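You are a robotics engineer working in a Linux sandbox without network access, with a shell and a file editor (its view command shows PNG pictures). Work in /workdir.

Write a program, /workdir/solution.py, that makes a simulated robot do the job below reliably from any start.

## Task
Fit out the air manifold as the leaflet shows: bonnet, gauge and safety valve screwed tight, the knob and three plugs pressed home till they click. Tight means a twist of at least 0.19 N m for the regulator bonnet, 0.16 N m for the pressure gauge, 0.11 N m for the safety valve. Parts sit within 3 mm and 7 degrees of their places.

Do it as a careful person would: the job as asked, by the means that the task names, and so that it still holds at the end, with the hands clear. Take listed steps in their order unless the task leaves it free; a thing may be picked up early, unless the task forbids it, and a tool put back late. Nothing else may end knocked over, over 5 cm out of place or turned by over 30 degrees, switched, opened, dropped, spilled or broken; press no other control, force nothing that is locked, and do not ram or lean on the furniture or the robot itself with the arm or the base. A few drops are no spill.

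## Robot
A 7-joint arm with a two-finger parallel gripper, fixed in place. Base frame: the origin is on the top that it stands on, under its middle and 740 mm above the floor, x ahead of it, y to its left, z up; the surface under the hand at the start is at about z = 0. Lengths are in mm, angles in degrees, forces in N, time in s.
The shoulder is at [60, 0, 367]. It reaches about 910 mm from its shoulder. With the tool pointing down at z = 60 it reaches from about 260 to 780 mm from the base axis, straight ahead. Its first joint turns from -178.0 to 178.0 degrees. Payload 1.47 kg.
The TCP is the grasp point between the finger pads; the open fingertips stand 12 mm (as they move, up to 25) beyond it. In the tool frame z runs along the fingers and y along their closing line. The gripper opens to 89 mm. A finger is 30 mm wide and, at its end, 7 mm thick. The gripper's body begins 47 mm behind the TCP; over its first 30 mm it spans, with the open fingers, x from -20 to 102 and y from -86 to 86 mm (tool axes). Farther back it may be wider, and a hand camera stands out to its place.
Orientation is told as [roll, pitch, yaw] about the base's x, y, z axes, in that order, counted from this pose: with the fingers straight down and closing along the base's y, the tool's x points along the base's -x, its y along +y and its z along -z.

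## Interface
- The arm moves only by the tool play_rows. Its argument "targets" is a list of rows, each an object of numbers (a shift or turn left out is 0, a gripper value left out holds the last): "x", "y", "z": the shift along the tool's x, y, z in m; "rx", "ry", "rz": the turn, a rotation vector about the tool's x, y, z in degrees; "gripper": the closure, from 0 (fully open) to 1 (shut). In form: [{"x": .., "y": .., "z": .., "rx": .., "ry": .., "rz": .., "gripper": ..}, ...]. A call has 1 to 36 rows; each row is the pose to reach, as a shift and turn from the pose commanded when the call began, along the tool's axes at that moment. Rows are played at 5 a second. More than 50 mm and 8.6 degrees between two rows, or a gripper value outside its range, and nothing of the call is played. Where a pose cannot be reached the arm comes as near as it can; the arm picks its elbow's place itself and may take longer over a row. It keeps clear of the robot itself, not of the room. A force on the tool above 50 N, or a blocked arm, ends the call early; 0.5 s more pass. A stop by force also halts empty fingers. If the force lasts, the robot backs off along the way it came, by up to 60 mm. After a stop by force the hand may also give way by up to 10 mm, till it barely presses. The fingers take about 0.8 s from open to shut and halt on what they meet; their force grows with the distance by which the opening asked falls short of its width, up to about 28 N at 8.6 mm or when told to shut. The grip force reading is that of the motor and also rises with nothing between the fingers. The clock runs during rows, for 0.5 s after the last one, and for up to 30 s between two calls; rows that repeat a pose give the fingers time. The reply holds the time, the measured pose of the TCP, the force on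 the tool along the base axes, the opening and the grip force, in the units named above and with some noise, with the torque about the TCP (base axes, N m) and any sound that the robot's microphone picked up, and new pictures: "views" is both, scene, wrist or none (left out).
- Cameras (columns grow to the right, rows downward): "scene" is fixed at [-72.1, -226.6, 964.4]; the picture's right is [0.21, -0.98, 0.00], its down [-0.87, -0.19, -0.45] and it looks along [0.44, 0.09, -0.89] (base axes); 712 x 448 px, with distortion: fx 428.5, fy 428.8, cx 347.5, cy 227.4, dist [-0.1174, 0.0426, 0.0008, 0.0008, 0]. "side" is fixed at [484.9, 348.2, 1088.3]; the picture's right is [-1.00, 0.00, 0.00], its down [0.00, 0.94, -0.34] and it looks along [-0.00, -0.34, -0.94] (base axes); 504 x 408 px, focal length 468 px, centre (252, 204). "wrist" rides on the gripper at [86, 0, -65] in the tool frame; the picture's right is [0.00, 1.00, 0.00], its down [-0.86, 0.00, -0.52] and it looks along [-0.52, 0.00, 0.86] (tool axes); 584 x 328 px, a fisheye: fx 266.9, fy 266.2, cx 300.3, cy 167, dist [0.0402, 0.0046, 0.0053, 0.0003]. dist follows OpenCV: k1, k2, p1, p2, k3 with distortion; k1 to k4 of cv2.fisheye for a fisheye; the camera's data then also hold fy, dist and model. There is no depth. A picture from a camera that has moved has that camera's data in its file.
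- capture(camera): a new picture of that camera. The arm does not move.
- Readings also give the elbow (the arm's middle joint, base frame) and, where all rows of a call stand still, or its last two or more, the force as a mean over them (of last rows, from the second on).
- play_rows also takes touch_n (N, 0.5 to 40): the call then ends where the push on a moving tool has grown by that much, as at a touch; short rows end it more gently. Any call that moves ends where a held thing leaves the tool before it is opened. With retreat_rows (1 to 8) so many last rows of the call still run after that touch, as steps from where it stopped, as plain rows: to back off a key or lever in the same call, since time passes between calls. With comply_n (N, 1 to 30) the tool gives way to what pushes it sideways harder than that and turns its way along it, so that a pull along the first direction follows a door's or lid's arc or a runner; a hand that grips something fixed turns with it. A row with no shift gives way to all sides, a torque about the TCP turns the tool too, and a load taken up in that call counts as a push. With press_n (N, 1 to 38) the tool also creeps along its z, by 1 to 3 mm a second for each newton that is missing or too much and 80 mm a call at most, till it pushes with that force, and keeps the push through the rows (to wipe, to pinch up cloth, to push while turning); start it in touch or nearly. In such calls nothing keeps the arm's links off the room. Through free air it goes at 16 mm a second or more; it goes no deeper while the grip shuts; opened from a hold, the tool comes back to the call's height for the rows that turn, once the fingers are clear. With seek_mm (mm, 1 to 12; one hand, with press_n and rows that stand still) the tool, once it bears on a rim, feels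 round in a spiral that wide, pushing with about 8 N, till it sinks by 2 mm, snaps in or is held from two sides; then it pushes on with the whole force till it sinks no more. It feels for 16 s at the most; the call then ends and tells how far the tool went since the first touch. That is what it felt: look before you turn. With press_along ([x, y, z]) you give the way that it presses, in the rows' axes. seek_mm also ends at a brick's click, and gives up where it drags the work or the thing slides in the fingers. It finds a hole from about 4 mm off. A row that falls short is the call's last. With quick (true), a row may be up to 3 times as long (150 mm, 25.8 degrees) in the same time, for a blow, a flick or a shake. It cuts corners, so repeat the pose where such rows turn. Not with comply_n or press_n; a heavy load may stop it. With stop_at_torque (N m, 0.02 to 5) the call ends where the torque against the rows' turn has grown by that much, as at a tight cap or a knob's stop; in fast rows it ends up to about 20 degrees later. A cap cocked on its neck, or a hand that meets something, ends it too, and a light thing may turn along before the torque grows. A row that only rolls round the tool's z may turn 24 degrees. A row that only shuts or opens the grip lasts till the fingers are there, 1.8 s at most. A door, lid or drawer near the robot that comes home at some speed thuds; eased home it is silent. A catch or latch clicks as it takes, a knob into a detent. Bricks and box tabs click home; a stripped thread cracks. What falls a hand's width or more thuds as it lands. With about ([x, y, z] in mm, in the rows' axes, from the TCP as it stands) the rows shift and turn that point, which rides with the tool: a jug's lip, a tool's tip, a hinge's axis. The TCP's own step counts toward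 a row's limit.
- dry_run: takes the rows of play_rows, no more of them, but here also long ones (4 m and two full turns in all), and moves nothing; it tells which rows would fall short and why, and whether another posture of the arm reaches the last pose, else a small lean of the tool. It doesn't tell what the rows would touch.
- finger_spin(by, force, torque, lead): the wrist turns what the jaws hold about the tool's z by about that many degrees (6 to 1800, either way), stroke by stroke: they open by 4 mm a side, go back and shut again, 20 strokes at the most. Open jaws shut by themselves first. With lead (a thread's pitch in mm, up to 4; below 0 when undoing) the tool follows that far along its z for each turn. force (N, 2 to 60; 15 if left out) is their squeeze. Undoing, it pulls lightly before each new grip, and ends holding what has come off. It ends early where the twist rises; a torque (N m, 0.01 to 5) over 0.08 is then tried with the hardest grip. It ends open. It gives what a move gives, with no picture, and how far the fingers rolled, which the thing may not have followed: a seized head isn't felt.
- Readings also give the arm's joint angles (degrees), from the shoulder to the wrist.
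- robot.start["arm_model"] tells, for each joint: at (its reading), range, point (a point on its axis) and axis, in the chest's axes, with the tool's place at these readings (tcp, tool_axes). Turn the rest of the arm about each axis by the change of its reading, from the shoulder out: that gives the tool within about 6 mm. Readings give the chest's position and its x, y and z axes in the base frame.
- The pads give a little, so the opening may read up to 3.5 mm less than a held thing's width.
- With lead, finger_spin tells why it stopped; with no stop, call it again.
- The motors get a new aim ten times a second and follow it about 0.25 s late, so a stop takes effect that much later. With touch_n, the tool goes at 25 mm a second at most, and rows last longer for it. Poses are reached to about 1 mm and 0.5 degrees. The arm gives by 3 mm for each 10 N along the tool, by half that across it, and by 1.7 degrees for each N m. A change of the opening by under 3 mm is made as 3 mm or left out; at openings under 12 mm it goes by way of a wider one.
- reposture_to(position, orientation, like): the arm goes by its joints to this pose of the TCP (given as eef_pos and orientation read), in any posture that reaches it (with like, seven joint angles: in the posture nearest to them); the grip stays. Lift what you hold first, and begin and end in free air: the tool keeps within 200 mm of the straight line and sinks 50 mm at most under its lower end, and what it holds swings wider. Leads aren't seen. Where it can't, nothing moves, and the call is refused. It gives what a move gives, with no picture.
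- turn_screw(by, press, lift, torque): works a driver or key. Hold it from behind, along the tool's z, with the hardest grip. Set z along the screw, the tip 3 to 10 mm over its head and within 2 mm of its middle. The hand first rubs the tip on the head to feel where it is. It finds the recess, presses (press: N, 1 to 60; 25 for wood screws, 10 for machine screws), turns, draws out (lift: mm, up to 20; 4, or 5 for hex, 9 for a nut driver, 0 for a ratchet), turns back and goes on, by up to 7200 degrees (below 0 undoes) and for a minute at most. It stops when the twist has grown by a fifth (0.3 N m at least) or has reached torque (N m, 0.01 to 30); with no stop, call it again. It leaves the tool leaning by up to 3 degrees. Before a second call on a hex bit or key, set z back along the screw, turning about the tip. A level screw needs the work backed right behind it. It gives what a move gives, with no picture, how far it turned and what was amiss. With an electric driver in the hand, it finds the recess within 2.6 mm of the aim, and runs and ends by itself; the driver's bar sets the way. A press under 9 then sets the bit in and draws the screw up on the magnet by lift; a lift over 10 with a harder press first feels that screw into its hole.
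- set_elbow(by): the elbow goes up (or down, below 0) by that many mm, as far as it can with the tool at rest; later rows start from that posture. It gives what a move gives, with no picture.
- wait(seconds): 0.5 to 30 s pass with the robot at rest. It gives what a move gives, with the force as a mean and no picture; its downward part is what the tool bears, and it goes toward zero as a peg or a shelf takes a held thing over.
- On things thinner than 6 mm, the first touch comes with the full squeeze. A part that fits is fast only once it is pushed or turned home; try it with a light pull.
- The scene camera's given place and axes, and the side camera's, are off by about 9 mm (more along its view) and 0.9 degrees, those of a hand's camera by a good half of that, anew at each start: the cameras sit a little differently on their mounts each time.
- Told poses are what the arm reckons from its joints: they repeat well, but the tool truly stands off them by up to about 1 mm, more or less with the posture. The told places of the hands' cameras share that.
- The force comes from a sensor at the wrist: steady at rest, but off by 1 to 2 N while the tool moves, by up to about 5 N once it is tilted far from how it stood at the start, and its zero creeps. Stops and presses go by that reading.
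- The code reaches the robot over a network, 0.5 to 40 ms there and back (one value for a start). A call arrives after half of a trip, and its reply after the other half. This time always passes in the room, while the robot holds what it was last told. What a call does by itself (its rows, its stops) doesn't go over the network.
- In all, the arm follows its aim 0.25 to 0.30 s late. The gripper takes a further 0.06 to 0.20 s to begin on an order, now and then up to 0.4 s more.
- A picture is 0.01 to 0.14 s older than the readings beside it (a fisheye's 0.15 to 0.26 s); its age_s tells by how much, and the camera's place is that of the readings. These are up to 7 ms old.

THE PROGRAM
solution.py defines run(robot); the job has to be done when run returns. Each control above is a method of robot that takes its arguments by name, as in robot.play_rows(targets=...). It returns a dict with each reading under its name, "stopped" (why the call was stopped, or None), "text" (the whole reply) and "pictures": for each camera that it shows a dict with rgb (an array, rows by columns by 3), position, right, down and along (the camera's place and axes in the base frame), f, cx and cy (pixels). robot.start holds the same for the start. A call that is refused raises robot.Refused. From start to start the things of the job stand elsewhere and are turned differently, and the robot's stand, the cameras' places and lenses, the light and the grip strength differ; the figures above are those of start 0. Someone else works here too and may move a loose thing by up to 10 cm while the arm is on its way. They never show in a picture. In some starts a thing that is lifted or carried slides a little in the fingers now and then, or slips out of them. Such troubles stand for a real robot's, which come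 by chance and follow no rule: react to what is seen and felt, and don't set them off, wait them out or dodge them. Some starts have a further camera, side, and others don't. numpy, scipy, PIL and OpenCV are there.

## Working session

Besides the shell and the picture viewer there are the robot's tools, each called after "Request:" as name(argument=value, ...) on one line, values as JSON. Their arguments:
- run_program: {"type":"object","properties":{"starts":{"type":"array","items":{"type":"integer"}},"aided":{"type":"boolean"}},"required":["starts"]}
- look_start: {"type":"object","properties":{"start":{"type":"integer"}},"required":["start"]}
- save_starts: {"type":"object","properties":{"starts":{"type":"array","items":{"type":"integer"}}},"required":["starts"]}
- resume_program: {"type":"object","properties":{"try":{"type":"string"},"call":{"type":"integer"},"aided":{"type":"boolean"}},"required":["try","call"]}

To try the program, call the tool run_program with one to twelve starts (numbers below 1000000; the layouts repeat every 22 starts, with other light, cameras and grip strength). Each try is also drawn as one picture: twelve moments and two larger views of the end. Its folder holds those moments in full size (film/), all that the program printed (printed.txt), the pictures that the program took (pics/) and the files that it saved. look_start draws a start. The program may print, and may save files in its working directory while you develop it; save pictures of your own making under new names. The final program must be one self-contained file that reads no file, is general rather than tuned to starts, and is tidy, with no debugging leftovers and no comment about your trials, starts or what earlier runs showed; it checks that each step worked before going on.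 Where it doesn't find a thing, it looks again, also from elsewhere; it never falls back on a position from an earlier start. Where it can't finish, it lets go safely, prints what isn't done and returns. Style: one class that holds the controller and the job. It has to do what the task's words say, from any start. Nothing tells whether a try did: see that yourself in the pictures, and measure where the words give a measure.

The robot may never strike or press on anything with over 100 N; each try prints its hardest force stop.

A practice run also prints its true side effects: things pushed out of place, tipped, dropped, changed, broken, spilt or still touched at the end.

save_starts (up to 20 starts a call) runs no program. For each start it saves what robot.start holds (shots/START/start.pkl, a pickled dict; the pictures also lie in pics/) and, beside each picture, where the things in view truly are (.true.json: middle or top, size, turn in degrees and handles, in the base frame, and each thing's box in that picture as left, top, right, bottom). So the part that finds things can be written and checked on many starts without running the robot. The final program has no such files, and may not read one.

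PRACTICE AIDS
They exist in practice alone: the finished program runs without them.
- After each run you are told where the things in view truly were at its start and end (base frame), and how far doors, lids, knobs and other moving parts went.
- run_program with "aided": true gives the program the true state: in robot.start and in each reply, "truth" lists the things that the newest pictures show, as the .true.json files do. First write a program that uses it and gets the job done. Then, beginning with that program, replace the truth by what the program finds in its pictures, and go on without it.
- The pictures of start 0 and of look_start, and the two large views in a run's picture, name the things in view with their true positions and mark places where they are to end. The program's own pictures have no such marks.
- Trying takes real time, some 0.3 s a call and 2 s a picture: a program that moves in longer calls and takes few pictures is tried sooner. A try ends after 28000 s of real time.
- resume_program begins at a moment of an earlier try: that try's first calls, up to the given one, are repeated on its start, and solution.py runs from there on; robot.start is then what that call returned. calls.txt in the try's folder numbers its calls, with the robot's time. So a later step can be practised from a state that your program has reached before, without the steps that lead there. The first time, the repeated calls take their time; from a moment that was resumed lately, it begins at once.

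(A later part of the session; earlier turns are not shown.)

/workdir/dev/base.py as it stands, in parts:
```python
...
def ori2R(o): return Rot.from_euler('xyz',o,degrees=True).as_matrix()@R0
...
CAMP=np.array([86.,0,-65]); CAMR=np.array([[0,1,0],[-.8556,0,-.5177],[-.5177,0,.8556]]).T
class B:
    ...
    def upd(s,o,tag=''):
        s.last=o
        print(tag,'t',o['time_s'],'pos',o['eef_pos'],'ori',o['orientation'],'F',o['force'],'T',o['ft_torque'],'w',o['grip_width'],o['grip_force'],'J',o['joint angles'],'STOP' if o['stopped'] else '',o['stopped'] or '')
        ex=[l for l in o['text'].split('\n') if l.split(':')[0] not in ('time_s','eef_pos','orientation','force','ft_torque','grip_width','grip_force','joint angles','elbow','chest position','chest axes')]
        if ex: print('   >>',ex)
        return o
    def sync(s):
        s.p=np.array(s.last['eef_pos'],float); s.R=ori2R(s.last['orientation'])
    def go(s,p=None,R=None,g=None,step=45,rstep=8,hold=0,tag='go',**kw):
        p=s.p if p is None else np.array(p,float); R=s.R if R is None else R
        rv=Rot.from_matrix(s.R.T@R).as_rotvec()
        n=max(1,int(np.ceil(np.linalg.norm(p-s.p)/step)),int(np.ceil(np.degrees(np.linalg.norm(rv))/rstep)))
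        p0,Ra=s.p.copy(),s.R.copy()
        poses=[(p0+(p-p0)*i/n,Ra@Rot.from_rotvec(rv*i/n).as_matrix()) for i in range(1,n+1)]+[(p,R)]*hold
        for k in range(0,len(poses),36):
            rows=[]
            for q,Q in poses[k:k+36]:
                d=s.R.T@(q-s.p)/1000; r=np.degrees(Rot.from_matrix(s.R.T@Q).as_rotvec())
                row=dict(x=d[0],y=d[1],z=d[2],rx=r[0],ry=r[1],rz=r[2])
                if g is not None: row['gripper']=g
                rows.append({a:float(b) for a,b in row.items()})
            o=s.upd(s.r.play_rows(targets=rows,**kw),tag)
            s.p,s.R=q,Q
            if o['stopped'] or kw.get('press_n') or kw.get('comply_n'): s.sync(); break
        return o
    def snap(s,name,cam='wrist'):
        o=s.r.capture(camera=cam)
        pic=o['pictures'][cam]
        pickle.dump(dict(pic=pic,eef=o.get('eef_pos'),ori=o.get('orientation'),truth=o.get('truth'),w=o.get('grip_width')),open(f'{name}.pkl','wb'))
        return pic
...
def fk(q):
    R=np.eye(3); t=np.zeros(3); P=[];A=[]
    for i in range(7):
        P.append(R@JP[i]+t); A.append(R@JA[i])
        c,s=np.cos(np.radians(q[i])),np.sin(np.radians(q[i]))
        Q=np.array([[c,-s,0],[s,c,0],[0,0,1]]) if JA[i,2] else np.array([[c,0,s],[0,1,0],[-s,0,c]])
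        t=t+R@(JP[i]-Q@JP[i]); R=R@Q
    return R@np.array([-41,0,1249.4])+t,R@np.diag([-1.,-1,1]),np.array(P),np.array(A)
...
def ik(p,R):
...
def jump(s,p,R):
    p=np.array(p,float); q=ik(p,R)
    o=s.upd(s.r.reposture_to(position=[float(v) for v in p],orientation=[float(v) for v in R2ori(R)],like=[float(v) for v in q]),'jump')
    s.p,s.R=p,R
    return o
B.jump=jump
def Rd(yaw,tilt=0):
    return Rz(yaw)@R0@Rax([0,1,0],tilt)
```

View /tmp/a.png

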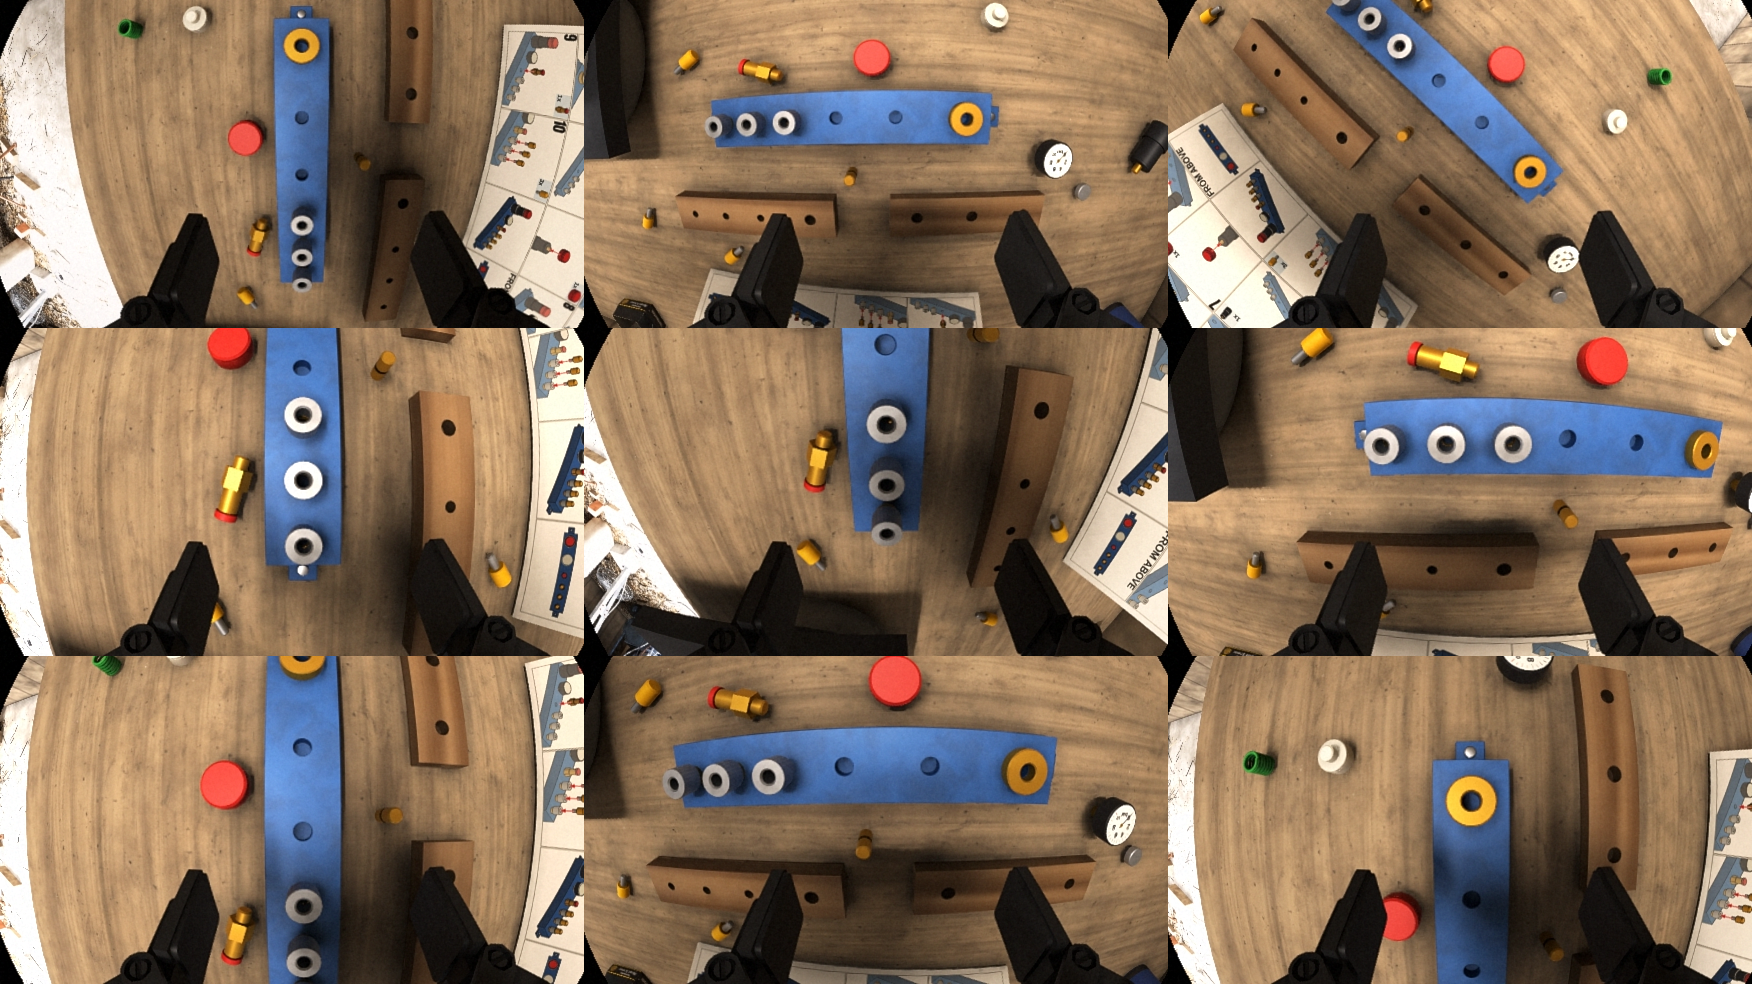

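View /tmp/b.png

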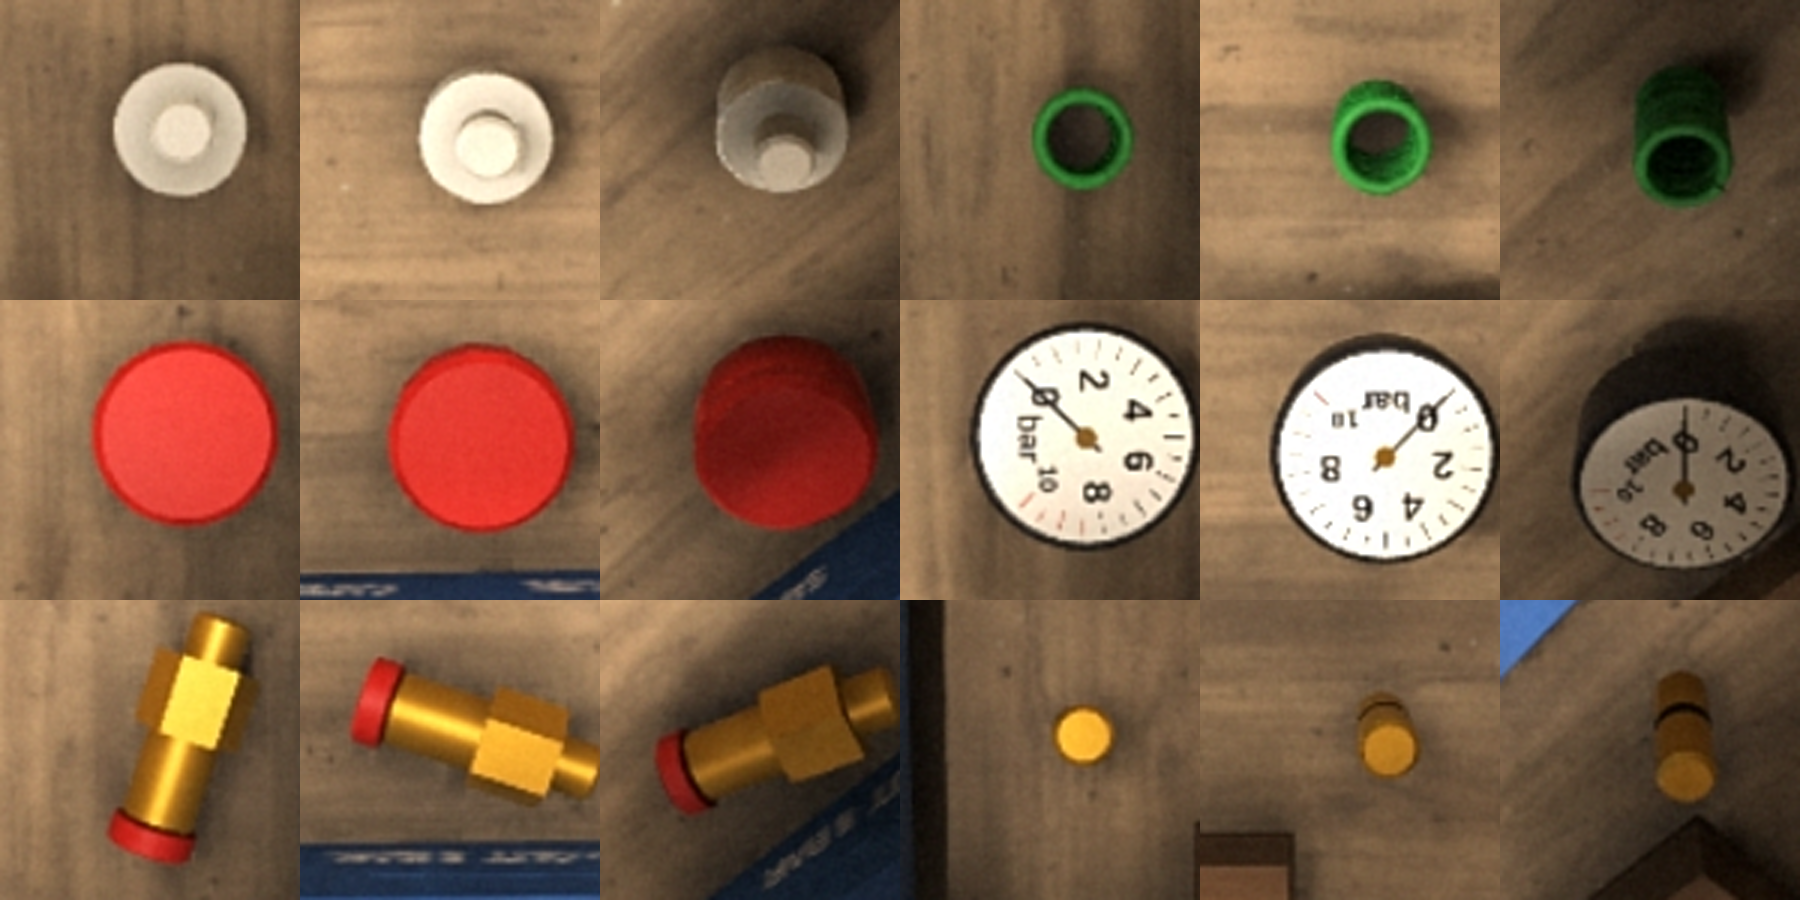

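```bash
cd /workdir; cat > dev/vis.py <<'E'
import numpy as np, cv2, pickle, glob
from scipy.spatial.transform import Rotation as Rot
from scipy.optimize import least_squares
from scipy.ndimage import map_coordinates
def cam(pic,d=np.zeros(6)):
    C=np.array([pic['right'],pic['down'],pic['along']],float).T
    C=Rot.from_matrix(C).as_matrix()
    return np.array(pic['position'])+C@d[:3], C@Rot.from_rotvec(np.radians(d[3:])).as_matrix()
def proj(pic,X,d=np.zeros(6)):
    o,C=cam(pic,d); Y=(X-o)@C
    r=np.hypot(Y[...,0],Y[...,1])+1e-12; k=pic.get('dist',np.zeros(5))
    if pic.get('model')=='fisheye':
        t=np.arctan2(r,Y[...,2]); s=t*(1+k[0]*t**2+k[1]*t**4+k[2]*t**6+k[3]*t**8)/r
    else:
        t=(r/Y[...,2])**2; s=(1+k[0]*t+k[1]*t*t)/Y[...,2]
    return np.stack([Y[...,0]*s*pic['f']+pic['cx'],Y[...,1]*s*pic.get('fy',pic['f'])+pic['cy']],-1)
def ray(pic,uv,d=np.zeros(6)):
    o,C=cam(pic,d); uv=np.array(uv,float); k=pic.get('dist',np.zeros(5))
    x=(uv[...,0]-pic['cx'])/pic['f']; y=(uv[...,1]-pic['cy'])/pic.get('fy',pic['f']); r=np.hypot(x,y)+1e-12; t=r.copy()
    if pic.get('model')=='fisheye':
        for _ in range(10): t=r/(1+k[0]*t**2+k[1]*t**4+k[2]*t**6+k[3]*t**8)
    else:
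        for _ in range(10): t=r/(1+k[0]*t**2+k[1]*t**4)
        t=np.arctan(t)
    return o,np.stack([np.sin(t)*x/r,np.sin(t)*y/r,np.cos(t)],-1)@C.T
def onz(pic,uv,z,d=np.zeros(6)):
    o,v=ray(pic,uv,d); return o+v*((z-o[2])/v[...,2])[...,None]
def tri(pics,uvs,d=np.zeros(6)):
    A=np.zeros((3,3));b=np.zeros(3)
    for p,uv in zip(pics,uvs):
        o,v=ray(p,uv,d); M=np.eye(3)-np.outer(v,v); A+=M; b+=M@o
    return np.linalg.solve(A,b)
def load(pat):
    fs=sorted(glob.glob(pat),key=lambda f:int(f.split('_')[-1][:-4]))
    return [pickle.load(open(f,'rb'))['pic'] for f in fs]
np.set_printoptions(precision=2,suppress=True,linewidth=200)
E
cat > /tmp/t.py <<'E'
exec(open('dev/vis.py').read())
P=load('runs/004_start0/man*.pkl')
pp=[P[0],P[2],P[3]]
F={'boss':[(302,46),(967-584,119),(1530-1168,172)],'g':[(302,118),(895-584,117),(1482-1168,122)],'v':[(302,175),(836-584,118),(1439-1168,80)],'f1':[(302,225),(784-584,122),(1400-1168,46)],'f2':[(302,257),(746-584,124),(1370-1168,19)]}
def res(x):
    return np.concatenate([np.concatenate([proj(p,x[6+3*i:9+3*i],x[:6])-uv for p,uv in zip(pp,F[k])]) for i,k in enumerate(F)]+[x[:3]/10,x[3:6]])
x=np.r_[np.zeros(6),np.concatenate([tri(pp,F[k]) for k in F])]
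print(x[6:].reshape(-1,3))
r=least_squares(res,x); print(r.x[:6],r.x[6:].reshape(-1,3),r.fun.std())
print(P[0]['along'],P[0]['position'],P[0]['age_s'])
E
python3 /tmp/t.py; python3 - <<'E'
exec(open('/workdir/dev/base.py').read()); exec(open('/workdir/dev/vis.py').read())
import re
L=[l for l in open('/workdir/runs/004_start0/printed.txt').read().split('\n')]
P=load('/workdir/runs/004_start0/*.pkl'); k=0
for i,l in enumerate(L):
    if 'mean force' in l:
        m=re.search(r'pos (\[.*?\]) ori (\[.*?\]).*J (\[.*?\])',L[i-1]); p,o,J=[np.array(eval(m.group(j))) for j in (1,2,3)]
        R=ori2R(o); t,T,_,_=fk(J); o_,C=cam(P[k]); Rc=C@CAMR.T
        if k<24: print(R.T@(P[k]['position']-p),np.degrees(Rot.from_matrix(R.T@Rc).as_rotvec()),t-p,np.degrees(Rot.from_matrix(R.T@T).as_rotvec()))
        k+=1
E
```

```text
[[ 537.12 -109.25   17.88]
 [ 459.95 -109.47    6.18]
 [ 394.22 -109.84    5.56]
 [ 343.39 -110.16   31.98]
 [ 296.43 -110.65   28.29]]
[-7.22  1.88  0.55 -0.1  -0.03  0.05] [[ 530.67 -109.69   24.89]
 [ 455.37 -109.83   13.21]
 [ 391.42 -110.04   13.82]
 [ 343.13 -110.11   42.31]
 [ 299.81 -110.36   41.98]] 0.28406769661281933
[-0.28 -0.   -0.96] [ 485.8 -115.2  299.7] 0.174
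[ 86.75   0.53 -64.13] [-0.05  0.1   0.04] [-0.46 -0.33 -0.55] [ 0.01 -0.06  0.03]
[ 86.27   0.29 -64.52] [-0.04 -0.01  0.08] [ 0.31 -0.11  0.45] [-0.04 -0.02  0.04]
[ 86.11   0.43 -64.82] [-0.05 -0.02  0.09] [-0.02  0.08 -0.06] [-0.01 -0.02  0.06]
[ 85.93   0.18 -64.15] [-0.02 -0.05  0.07] [-0.18 -0.13 -0.36] [ 0.   -0.05  0.07]
[ 86.72  -0.32 -64.35] [0.05 0.06 0.05] [ 0.17  0.34 -0.14] [ 0.02 -0.03 -0.06]
[ 86.47  -0.48 -64.21] [0.   0.06 0.11] [ 0.53 -0.02  0.34] [0.06 0.03 0.03]
[ 86.34  -0.6  -64.03] [0.01 0.03 0.07] [-0.01 -0.49  0.2 ] [-0.   -0.01  0.02]
[ 86.37   0.29 -64.54] [-0.07  0.13  0.08] [0.09 0.24 0.13] [0.03 0.08 0.03]
[ 86.3    0.16 -64.3 ] [-0.06  0.1   0.1 ] [-0.09 -0.03 -0.16] [-0.06  0.04  0.05]
[ 86.3    0.22 -64.29] [-0.09  0.09  0.06] [-0.04 -0.19 -0.13] [-0.02  0.02  0.06]
[ 86.     0.04 -64.68] [-0.11  0.03  0.08] [-0.23 -0.08 -0.25] [-0.02  0.01  0.04]
[ 86.69   0.04 -64.46] [0.06 0.07 0.03] [-0.54  0.07 -0.4 ] [ 0.   -0.1  -0.03]
[ 86.3    0.27 -64.23] [-0.05  0.07  0.02] [ 0.14 -0.45 -0.09] [-0.05  0.01  0.03]
[ 86.61   0.29 -64.05] [0.01 0.13 0.07] [ 0.28 -0.34 -0.13] [-0.02  0.08  0.03]
[ 86.07   0.65 -64.64] [-0.01  0.08  0.04] [-0.03  0.2   0.12] [ 0.09  0.01 -0.01]
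[ 86.1    0.4  -64.43] [-0.08 -0.01  0.1 ] [ 0.04 -0.08 -0.14] [-0.03 -0.01  0.02]
[ 86.73  -0.21 -64.32] [-0.03  0.1   0.07] [-0.27 -0.16 -0.18] [-0.03  0.01  0.05]
[ 86.37   0.1  -64.28] [-0.07  0.09  0.05] [-0.21  0.4  -0.23] [ 0.01 -0.01 -0.08]
[ 86.74  -0.   -64.35] [-0.02  0.1   0.  ] [ 0.18 -0.    0.06] [-0.04  0.05 -0.06]
[ 86.38   0.49 -64.38] [-0.06  0.08  0.07] [-0.27  0.07 -0.18] [0.04 0.01 0.04]
[ 86.38   0.4  -64.51] [-0.02 -0.    0.02] [0.26 0.48 0.06] [ 0.03 -0.01 -0.01]
[ 86.68  -0.09 -64.43] [-0.    0.09  0.09] [-0.34 -0.29 -0.49] [-0.03 -0.02  0.09]
[ 86.71   0.2  -64.11] [-0.04  0.08  0.05] [-0.03 -0.02  0.17] [-0.    0.02  0.08]
[ 85.9    0.56 -64.61] [-0.08  0.    0.06] [-0.19  0.24 -0.35] [ 0.03 -0.   -0.  ]
```

```bash
cd /workdir; cat > /tmp/t.py <<'E'
exec(open('dev/vis.py').read())
P=load('runs/004_start0/man*.pkl')
ids=[0,2,3,7,8,10,12,15,17]
F={'boss':{0:(302,46),1:(967,119),2:(1530,172),5:(1704,451),7:(1026,772),8:(1471,801)},
'g':{0:(302,118),1:(895,117),2:(1482,122),5:(1636,442),6:(302,747),7:(930,766),8:(1472,900)},
'v':{0:(302,175),1:(836,118),2:(1439,80),3:(302,368),4:(885,345),5:(1567,438),6:(302,831),7:(844,766),8:(1472,971)},
'f1':{0:(302,225),1:(784,122),2:(1400,46),3:(303,414),4:(886,424),5:(1513,443),6:(304,906),7:(769,776)},
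'f2':{0:(302,257),1:(746,124),2:(1370,19),3:(303,480),4:(885,485),5:(1446,444),6:(303,963),7:(717,779)},
'f3':{0:(302,285),1:(714,127),3:(303,545),4:(886,533),5:(1381,446),7:(674,783)}}
def res(x):
    return np.concatenate([np.concatenate([proj(P[ids[j]],x[6+3*i:9+3*i],x[:6])-np.array(uv)%[584,328] for j,uv in F[k].items()]) for i,k in enumerate(F)]+[x[:3]/10,x[3:6]])
x=np.r_[np.zeros(6),np.concatenate([tri([P[ids[j]] for j in F[k]],[np.array(u)%[584,328] for u in F[k].values()]) for k in F])]
r=least_squares(res,x); print(r.x[:6],r.x[6:].reshape(-1,3),r.fun.std())
d=r.x[:6]; X=r.x[6:].reshape(-1,3)
# edge fit
circ=[(X[0],17.5),(X[0],7),(X[1],6.5),(X[2],6.5),(X[3],12.5),(X[4],12.5),(X[5],12.5)]
G=[cv2.GaussianBlur(p['rgb'].astype(np.float32),(0,0),.6) for p in P]
a=np.linspace(0,2*np.pi,48,endpoint=False); ring=np.c_[np.cos(a),np.sin(a),0*a]
x=np.r_[d,np.concatenate([np.r_[c,r] for c,r in circ])]
def meas(x,w):
    M=[]
    for k,p in enumerate(P):
        for i in range(len(circ)):
            c,r=x[6+4*i:9+4*i],x[9+4*i]
            uv=proj(p,c+r*ring,x[:6]); t=np.roll(uv,-1,0)-np.roll(uv,1,0); n=np.c_[t[:,1],-t[:,0]]; n/=np.linalg.norm(n,axis=1)[:,None]
            if uv[:,0].min()<60 or uv[:,0].max()>520 or uv[:,1].min()<6 or uv[:,1].max()>(320 if 230<uv[:,0].mean()<400 else 200): continue
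            s=np.arange(-w-.5,w+.51,.25); q=uv[:,None]+n[:,None]*s[None,:,None]
            I=np.stack([map_coordinates(G[k][...,c],[q[...,1],q[...,0]],order=1) for c in range(3)],-1)
            g=np.linalg.norm(I[:,4:]-I[:,:-4],axis=-1); j=g.argmax(1); ok=(g.max(1)>15)&(j>0)&(j<g.shape[1]-1)
            M.append((k,i,ok,uv+n*s[2:-2][j][:,None],n))
    return M
def res(x): return np.concatenate([((proj(P[k],x[6+4*i:9+4*i]+x[9+4*i]*ring,x[:6])-m)*n).sum(1)[ok] for k,i,ok,m,n in M])
for w in (3,2,1.5):
    M=meas(x,w); r=least_squares(res,x,loss='soft_l1',f_scale=.3); x=r.x; print(x[:6],np.median(np.abs(r.fun)))
print(x[6:].reshape(-1,4))
for k in range(len(P)):
    mm=[m for m in M if m[0]==k]
    A=np.concatenate([n[ok] for _,i,ok,m,n in mm]); b=np.concatenate([((proj(P[k],x[6+4*i:9+4*i]+x[9+4*i]*ring,x[:6])-m)*n).sum(1)[ok] for _,i,ok,m,n in mm])
    print(k,len(mm),np.linalg.lstsq(A,b)[0],end='; ')
np.save('/tmp/d0.npy',x[:6])
E
python3 /tmp/t.py
```

```text
[-6.46  3.96  0.46 -0.12 -0.14  0.27] [[ 525.3  -110.27   43.12]
 [ 455.07 -110.01   33.72]
 [ 395.09 -109.9    33.18]
 [ 350.38 -109.97   60.64]
 [ 310.17 -109.75   60.79]
 [ 270.57 -109.86   61.11]] 0.4200136529465053
[-6.86  3.26  0.7  -0.33  0.1   0.25] 0.23664123315682012
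[-6.86  3.27  0.71 -0.33  0.1   0.25] 0.24458438565911078
[-6.87  3.27  0.7  -0.33  0.1   0.25] 0.2500333371282481
[[ 525.45 -110.     44.87   16.41]
 [ 525.33 -109.95   44.94    6.8 ]
 [ 455.44 -110.03   33.26    6.77]
 [ 395.39 -110.14   33.08    6.76]
 [ 350.38 -110.19   61.41   11.23]
 [ 310.32 -110.22   61.32   11.25]
 [ 270.25 -110.28   61.19   11.2 ]]
0 7 [-0.16  0.27]; 1 5 [ 0.09 -0.1 ]; 2 7 [-0.08 -0.21]; 3 6 [-0.01 -0.09]; 4 6 [0.22 0.11]; 5 7 [-0.3   0.05]; 6 6 [0.26 0.03]; 7 4 [-0.18 -0.01]; 8 3 [ 0.27 -0.34]; 9 4 [0.08 0.17]; 10 5 [-0.16 -0.06]; 11 4 [-0.16 -0.11]; 12 3 [-0.19 -0.21]; 13 5 [0.05 0.03]; 14 3 [ 0.23 -0.26]; 15 7 [-0.06  0.24]; 16 4 [ 0.08 -0.1 ]; 17 3 [-0.2   0.06]; 18 5 [ 0.29 -0.1 ]; 19 3 [-0.34  0.19]; 20 4 [0.35 0.16]; 21 3 [0.13 0.02]; 
```

```bash
cd /workdir; cat >> dev/vis.py <<'E'
def rect(pic,c,u,v,d,half=(30,30),k=8,grid=5):
    a,b=np.meshgrid(np.arange(-half[0],half[0],1/k),-np.arange(-half[1],half[1],1/k))
    uv=proj(pic,np.array(c,float)+a[...,None]*np.array(u,float)+b[...,None]*np.array(v,float),d).astype(np.float32)
    im=cv2.remap(pic['rgb'][...,::-1].copy(),uv[...,0],uv[...,1],cv2.INTER_CUBIC)
    im=(255*(im/255.)**.7).astype(np.uint8)
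    if grid:
        for x in range(-half[0],half[0]):
            for y in range(-half[1],half[1]):
                if x%grid==0 and y%grid==0: cv2.circle(im,(int((x+half[0])*k),int((y+half[1])*k)),2 if x%(2*grid)==0 and y%(2*grid)==0 else 1,(255,255,0) if x and y else (255,0,255),-1)
    return im
E
cat > dev/e3.py <<'E'
def run(robot):
    b=B(robot); k=0
    def look(t,yaw,tilt,dist,name,jump=False,off=0.15):
        nonlocal k
        R=Rd(yaw,tilt); C=R@CAMR
        p=np.array(t,float)-C[:,2]*dist+C[:,1]*dist*off-R@CAMP
        q=ik(p,R); up=np.array([p[0],p[1],max(p[2],200)])
        if q is None or ik(up,R) is None: print('no ik',name,yaw,tilt); return
        cur=np.array(b.last['joint angles'])
        b.go([b.p[0],b.p[1],max(b.p[2],200)]); b.jump(up,R)
        b.go(p,R,hold=2); b.sync() if np.linalg.norm(b.p-b.last['eef_pos'])>3 else None
        b.snap(f'{name}_{k}'); k+=1
    b.jump([400,300,300],Rd(225))
    for yaw,tilt in ((180,30),(225,0),(270,10),(315,10),(135,10),(90,10)):
        look([440,290,50],yaw,tilt,200,'man')
    T={t['name']:t for t in robot.start['truth']}
    for name,t in (('bonnet',(280,431,21)),('valve',(390,365,11)),('plug',(229,99,9)),('plug',(361,212,9)),('plug',(361,9,9))):
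        for yaw,tilt in ((225,25),(270,10),(180,10)):
            look(t,yaw,tilt,180,name)
    for name,t in (('gauge',(453,540,21)),('piston',(561,565,13)),('spring',(560,397,14)),('bonnet',(280,431,21))):
        for yaw,tilt in ((45,-40),(90,-40),(135,-30)):
            look(t,yaw,tilt,190,name,off=-.3)
    look([340,166,9],225,-15,170,'seat',off=-.2)
    look([724,328,18],45,-35,170,'poppet',off=-.2)
    look([480,340,30],90,-35,200,'manside',off=-.2)
E
cat dev/base.py dev/e3.py > solution.py; python3 - <<'E'
exec(open('/workdir/dev/base.py').read())
for tilt,dist,off in ((-40,190,-.3),(-30,190,-.3),(-15,170,-.2),(-35,170,-.2),(-35,200,-.2)):
    R=Rd(45,tilt); C=R@CAMR
    print(-C[:,2]*dist+C[:,1]*dist*off-R@CAMP, -C[:,2]*dist+C[:,1]*dist*off)
E
```

```text
[-64.04616641 -64.04616641  12.83821047] [-140.17400142 -140.17400142    7.35136484]
[-61.49678557 -61.49678557  28.37134546] [-137.14178542 -137.14178542   41.6629967 ]
[-32.74367014 -32.74367014  52.65951436] [-103.37858812 -103.37858812   93.18625519]
[-43.50441296 -43.50441296  33.64598679] [-119.68070417 -119.68070417   37.56329614]
[-64.62453722 -64.62453722  40.27480376] [-140.80082844 -140.80082844   44.19211311]
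```

```bash
cd /workdir; sed -i 's/off=-\.3/off=-.08/; s/off=-\.2/off=-.05/' dev/e3.py; cat dev/base.py dev/e3.py > solution.py
```

```text
(no output)
```

Request:
run_program(starts=[16], aided=true)

```text
start 16: the program crashed; ended at 71 s after 55 calls; force stops 0; side effects: none; picture: runs/005_start16/film.png
truly, at the start (base frame, mm): valve poppet middle [724.0, 328.0, 18.0], turned 87.0 degrees; nylon piston middle [561.0, 565.0, 13.0], turned -109.0 degrees; coil spring middle [560.0, 397.0, 14.0], turned -106.0 degrees; spring seat middle [340.0, 166.0, 9.0], turned 76.0 degrees; regulator bonnet middle [280.0, 431.0, 21.0], turned 28.0 degrees; regulator knob middle [437.0, 279.0, 10.0], turned -63.0 degrees; pressure gauge middle [453.0, 540.0, 21.0], turned 132.0 degrees; safety valve middle [390.0, 365.0, 11.0], turned 38.0 degrees; blanking plug middle [361.0, 212.0, 9.0], turned 6.0 degrees; blanking plug middle [229.0, 99.0, 9.0], turned -120.0 degrees; blanking plug middle [361.0, 9.0, 9.0], turned 122.0 degrees; drilled block middle [587.0, 332.0, 9.0], turned -135.0 degrees; plug block middle [389.0, 134.0, 12.0], turned -135.0 degrees; leaflet middle [637.0, 53.0, 133.0], turned -140.0 degrees
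truly, at the end (base frame, mm): valve poppet middle [724.0, 328.0, 18.0], turned 87.0 degrees; nylon piston middle [561.0, 565.0, 13.0], turned -109.0 degrees; coil spring middle [560.0, 397.0, 14.0], turned -106.0 degrees; spring seat middle [340.0, 166.0, 9.0], turned 76.0 degrees; regulator bonnet middle [280.0, 431.0, 21.0], turned 28.0 degrees; regulator knob middle [437.0, 279.0, 10.0], turned -63.0 degrees; pressure gauge middle [453.0, 540.0, 21.0], turned 132.0 degrees; safety valve middle [390.0, 365.0, 11.0], turned 38.0 degrees; blanking plug middle [361.0, 212.0, 9.0], turned 6.0 degrees; blanking plug middle [229.0, 99.0, 9.0], turned -120.0 degrees; blanking plug middle [361.0, 9.0, 9.0], turned 122.0 degrees; plug block middle [389.0, 134.0, 12.0], turned -135.0 degrees; drive gear middle [32.0, -251.0, 52.0], turned -135.0 degrees; leaflet middle [637.0, 53.0, 133.0], turned -140.0 degrees; box of wood screws middle [325.0, -325.0, 26.0], turned -129.0 degrees
 -0.01] w 88.8 0.1 J [40.7, 6.7, 2.4, 133.9, 12.8, 33.1, -57.2]  
   >> ["joints allow a turn about the tool's z of: [230.0, -120.0]"]
jump t 61.0 pos [356.1, 365.1, 200.0] ori [0.0, 10.3, -179.9] F [0.0, -0.1, 0.1] T [0.01, -0.01, 0.0] w 88.8 0.0 J [56.7, 7.5, -3.4, 132.7, -13.9, 34.4, 64.4]  
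go t 62.5 pos [356.6, 365.0, 109.2] ori [0.0, 9.9, 180.0] F [0.0, 0.3, 0.3] T [-0.06, 0.0, 0.01] w 88.8 0.1 J [53.0, 20.8, -1.2, 133.3, -20.8, 21.0, 71.0]  
   >> ['mean force: [0.26, 0.46, 0.02]', "joints allow a turn about the tool's z of: [150.0, -280.0]"]
no ik plug 225 25
go t 64.1 pos [355.6, 364.5, 199.8] ori [-0.1, 9.9, -180.0] F [0.1, 0.2, 0.2] T [-0.04, 0.0, 0.0] w 88.8 0.1 J [50.9, 7.5, 2.3, 132.7, -14.4, 34.7, 64.7]  
   >> ["joints allow a turn about the tool's z of: [110.0, -240.0]"]
jump t 67.8 pos [229.0, 64.9, 199.8] ori [-0.2, 10.2, -90.0] F [0.0, 0.4, 0.0] T [-0.06, -0.02, -0.01] w 88.8 0.0 J [-3.2, -15.3, 3.9, 157.7, -162.0, -39.0, 76.4]  
go t 69.4 pos [228.7, 65.2, 107.5] ori [-0.2, 10.1, -90.0] F [0.4, 0.3, 0.3] T [-0.05, 0.03, 0.02] w 88.8 0.0 J [-4.9, 3.9, -1.5, 162.3, -145.7, -18.2, 50.5]  
   >> ['mean force: [0.68, 0.81, -0.52]', "joints allow a turn about the tool's z of: [130.0, -260.0]"]
go t 70.8 pos [229.1, 65.5, 200.2] ori [0.0, 10.2, -90.0] F [0.1, 0.0, 0.1] T [-0.01, 0.0, 0.01] w 88.8 0.2 J [1.2, -15.5, 0.5, 157.7, -163.4, -38.7, 78.6]  
   >> ["joints allow a turn about the tool's z of: [130.0, -90.0]"]
Traceback (most recent call last):
  File "solution.py", line 107, in run
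    look(t,yaw,tilt,180,name)
    ~~~~^^^^^^^^^^^^^^^^^^^^^
  File "solution.py", line 98, in look
    b.go([b.p[0],b.p[1],max(b.p[2],200)]); b.jump(up,R)
                                           ~~~~~~^^^^^^
  File "solution.py", line 83, in jump
    o=s.upd(s.r.reposture_to(position=[float(v) for v in p],orientation=[float(v) for v in R2ori(R)],like=[float(v) for v in q]),'jump')
            ~~~~~~~~~~~~~~~~^^^^^^^^^^^^^^^^^^^^^^^^^^^^^^^^^^^^^^^^^^^^^^^^^^^^^^^^^^^^^^^^^^^^^^^^^^^^^^^^^^^^^^^^^^^^^^^^^^^^
Refused: it found no way there; nothing moved
```

```bash
cd /workdir; ls runs/*16/*.pkl | xargs -n1 basename | tr '\n' ' '; grep -E "no ik|STOP|out of" runs/*16/printed.txt
```

```text
bonnet_6.pkl bonnet_7.pkl bonnet_8.pkl man_0.pkl man_1.pkl man_2.pkl man_3.pkl man_4.pkl man_5.pkl plug_12.pkl valve_10.pkl valve_11.pkl valve_9.pkl no ik plug 225 25
```

```bash
cd /workdir; cat >> dev/vis.py <<'E'
CIRC=[(0,45,16.4),(0,45,6.8),(70,33,6.8),(130,33,6.8),(175,61.3,11.2),(215,61.3,11.2),(255,61.3,11.2)]
def calib(P,boss,ang):
    G=[cv2.GaussianBlur(p['rgb'].astype(np.float32),(0,0),.6) for p in P]
    a=np.linspace(0,2*np.pi,48,endpoint=False); ring=np.c_[np.cos(a),np.sin(a),0*a]
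    x=np.r_[np.zeros(6),boss,0,ang]
    def pts(x,i):
        s,z,r=CIRC[i]; return x[6:9]+[s*np.cos(np.radians(x[9])),s*np.sin(np.radians(x[9])),z]+r*ring
    def res(x): return np.concatenate([((proj(P[k],pts(x,i),x[:6])-m)*n).sum(1)[ok] for k,i,ok,m,n in M]+[x[:3]/5,x[3:6]])
    for w in (12,10,8,5,3,2,1.5):
        M=[]
        for k,p in enumerate(P):
            for i in range(len(CIRC)):
                if w>4 and i==1: continue
                uv=proj(p,pts(x,i),x[:6]); t=np.roll(uv,-1,0)-np.roll(uv,1,0); n=np.c_[t[:,1],-t[:,0]]; n/=np.linalg.norm(n,axis=1)[:,None]
                if uv[:,0].min()<60 or uv[:,0].max()>520 or uv[:,1].min()<6 or uv[:,1].max()>(320 if 230<uv[:,0].mean()<400 else 200): continue
                s=np.arange(-w-.5,w+.51,.25); q=uv[:,None]+n[:,None]*s[None,:,None]
                I=np.stack([map_coordinates(G[k][...,c],[q[...,1],q[...,0]],order=1) for c in range(3)],-1)
                g=np.linalg.norm(I[:,4:]-I[:,:-4],axis=-1)*np.exp(-.5*(s[2:-2]/w)**2); j=g.argmax(1); ok=(g.max(1)>10)&(j>0)&(j<g.shape[1]-1)
                M.append((k,i,ok,uv+n*s[2:-2][j][:,None],n))
        r=least_squares(res,x,loss='cauchy',f_scale=w/5); x=r.x
    print(x,np.median(np.abs(r.fun)))
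    return x
E
cat > /tmp/t.py <<'E'
exec(open('dev/vis.py').read())
P=load('runs/005_start16/man*.pkl')
# boss from yaw -135 block at 587,332 : start0 block(550,-230) boss(525,-110)
x=calib(P,np.array([587,332])+np.array([[.7071,-.7071],[.7071,.7071]])@[-25,120],-135); d=x[:6]; np.save('/tmp/d16.npy',d)
ims=[]
def ax(y): return np.array([np.cos(np.radians(y)),np.sin(np.radians(y)),0])
B=load('runs/005_start16/bonnet*.pkl'); V=load('runs/005_start16/valve*.pkl'); G=load('runs/005_start16/plug*.pkl')
r1=np.hstack([rect(p,[280,431,21],ax(28),ax(118),d,(50,50),6) for p in B])
r2=np.hstack([rect(V[0],[390,365,11],ax(38),ax(128),d,(30,30),10),rect(G[0],[229,99,9],ax(-120),ax(-30),d,(30,30),10),rect(load('runs/004_start0/valve*.pkl')[0],[306,-55,11],ax(162),ax(252),np.load('/tmp/d0.npy'),(30,30),10)])
cv2.imwrite('/tmp/a.png',np.vstack([r1,r2]))
E
python3 /tmp/t.py
```

```text
[  -0.48    0.66   12.72   -0.05    0.32    0.11  485.03  398.51   -0.24 -135.31] 0.24085075286104046
```

View /tmp/a.png

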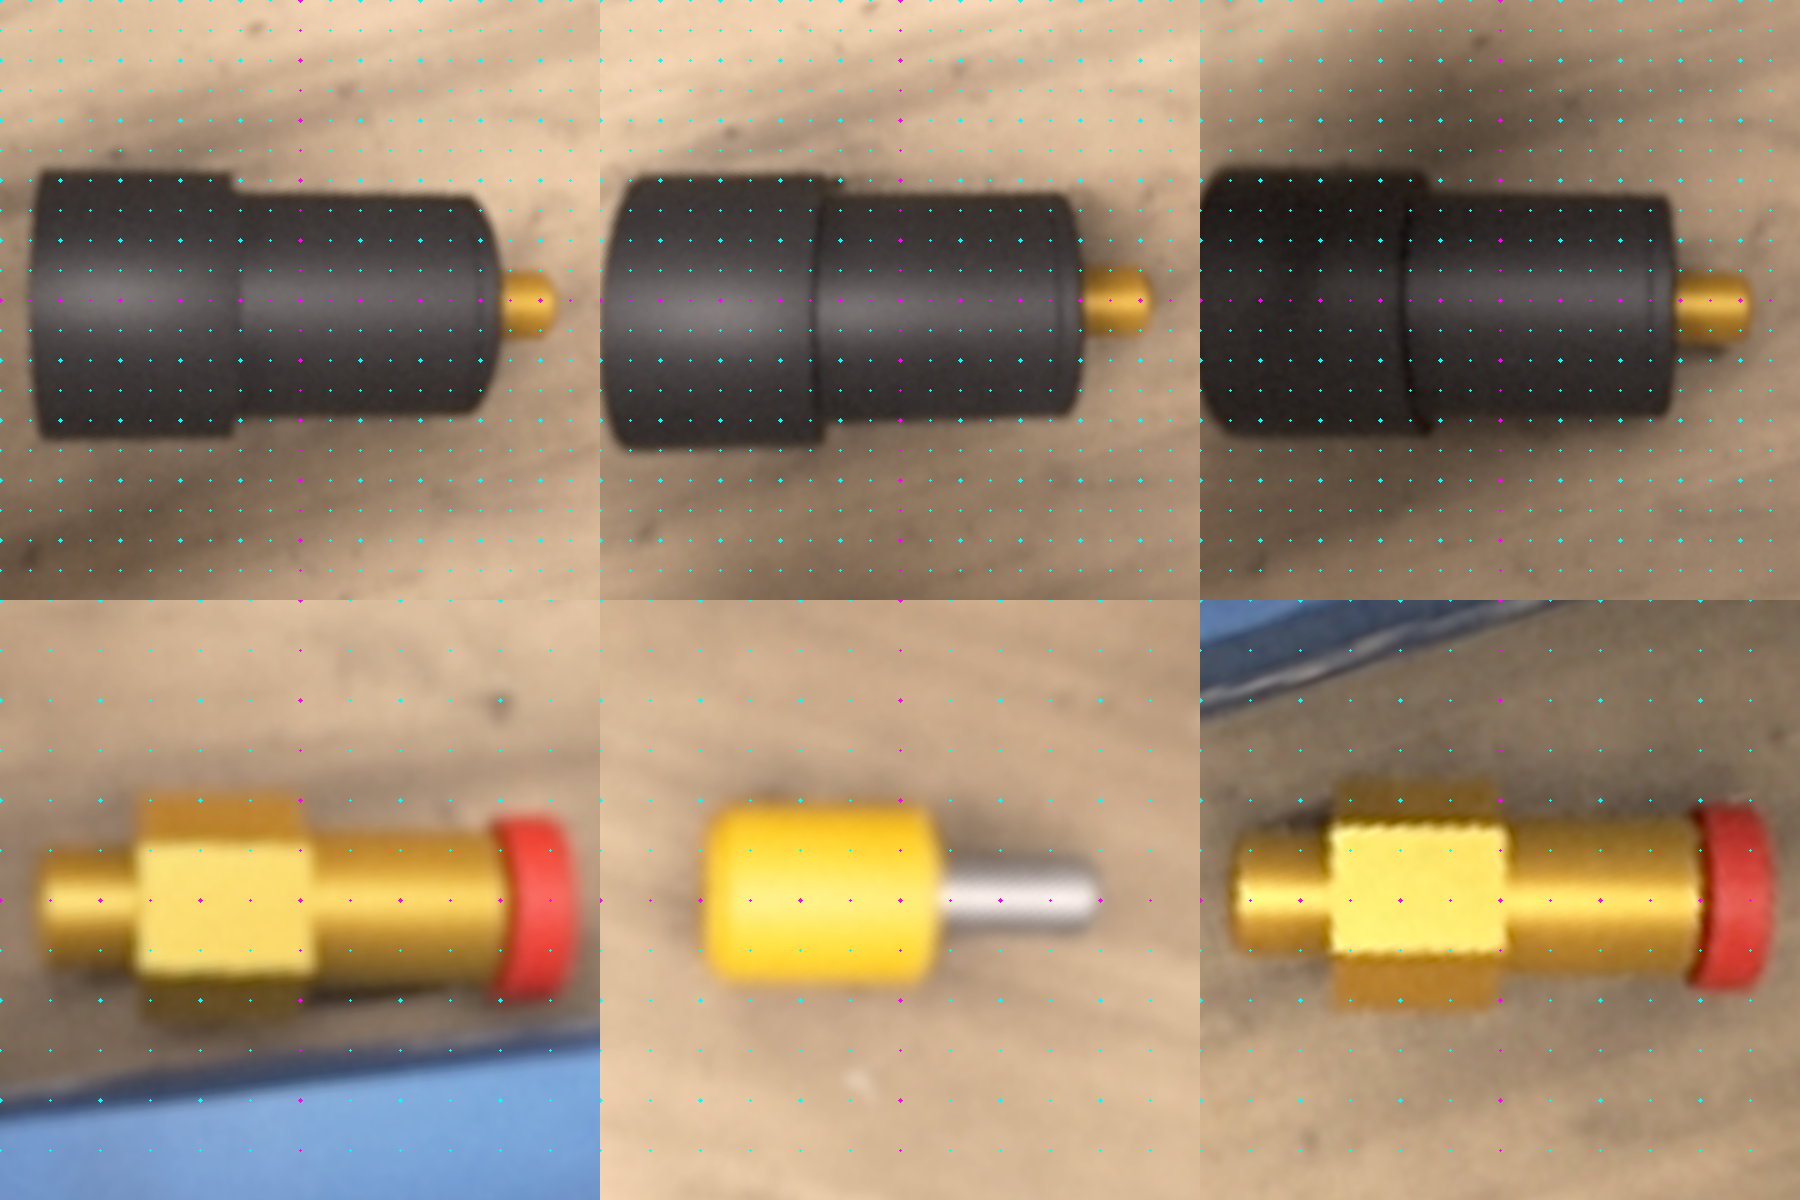

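```bash
cd /workdir; python3 - <<'E'
s=open('dev/base.py').read()
s=s.replace("            s.p,s.R=q,Q\n            if o['stopped'] or kw.get('press_n') or kw.get('comply_n'): s.sync(); break","            s.sync()\n            if o['stopped'] or kw.get('press_n') or kw.get('comply_n'): break")
s=s.replace("    s.p,s.R=p,R\n    return o\nB.jump","    s.sync()\n    return o\nB.jump")
s=s.replace("ex=[l for l in o['text'].split('\\n') if l.split(':')[0] not in (","ex=[l for l in o['text'].split('\\n') if not l.startswith('joints allow') and l.split(':')[0] not in ('stopped',")
s=s.replace("'J',o['joint angles'],","")
s+='''
def tip(w): return 12+np.sqrt(55**2-(35.465-(89-w)/2)**2)-42.04
def G(w):
    return float(np.clip(1-w/89,0,1))
'''
open('dev/base.py','w').write(s)
E
cat > dev/e4.py <<'E'
def run(robot):
    b=B(robot)
    b.jump([400,-100,250],Rd(180))
    for g in (.2,.4,.6,.7,.8,.9,1,.5): b.go(g=g,tag=f'g{g}')
    b.snap('fing_0')
    b.go(g=1); b.snap('fing_1')
    b.go([480,-20,60]); b.go([480,-20,10],touch_n=3,tag='table')
    b.go([480,-20,100]); b.go([490,-110,100]); b.go([490,-110,40],touch_n=3,tag='top'); b.go([490,-110,110])
    b.go([350,-110,110]); b.go([350,-110,70],touch_n=3,tag='fit'); b.go([350,-110,130])
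    BOSS=np.array([525.3,-110])
    def top(xy,h,d,depth,zplace,name,yaw=180,yaw2=225):
        z=h-depth+tip(d)
        b.go([b.p[0],b.p[1],170]); b.go([*xy,170],Rd(yaw2),g=G(d+20)); b.go([*xy,z+15]);b.go([*xy,z],step=10)
        b.go(g=G(d-3),tag='c1'); b.go(g=G(d+14)); b.go([*xy,z],Rd(yaw),step=10); b.go(g=G(d-9),tag='grip '+name)
        b.go([*xy,170]); b.snap(name+'_0'); b.go([*BOSS,170],Rd(180)); b.go([*BOSS,z+zplace+6],hold=1); b.go([*BOSS,z+zplace+4],hold=1); b.snap(name+'_1')
        b.go([*BOSS,z+zplace-30],touch_n=3,step=3,tag='touch '+name); print('   FOOT',b.p[2]-z)
        b.go(g=G(d+14)); b.go([*BOSS,170]); b.snap(name+'_2')
        print([ (t['name'],t['centre'],t['tilt'],t['foot_top_z']) for t in b.last['truth'] if name in t['name']])
    top([406,-177],36,12,10,45,'poppet',yaw=270,yaw2=180)
    top([567,6],16,28,12,60,'piston',yaw=180,yaw2=225)
    top([568,90],28,20,14,75,'spring',yaw=180,yaw2=270)
    top([720,-205],18,24,8,92,'seat',yaw=180,yaw2=270)
E
cat dev/base.py dev/e4.py > solution.py
```

```text
(no output)
```

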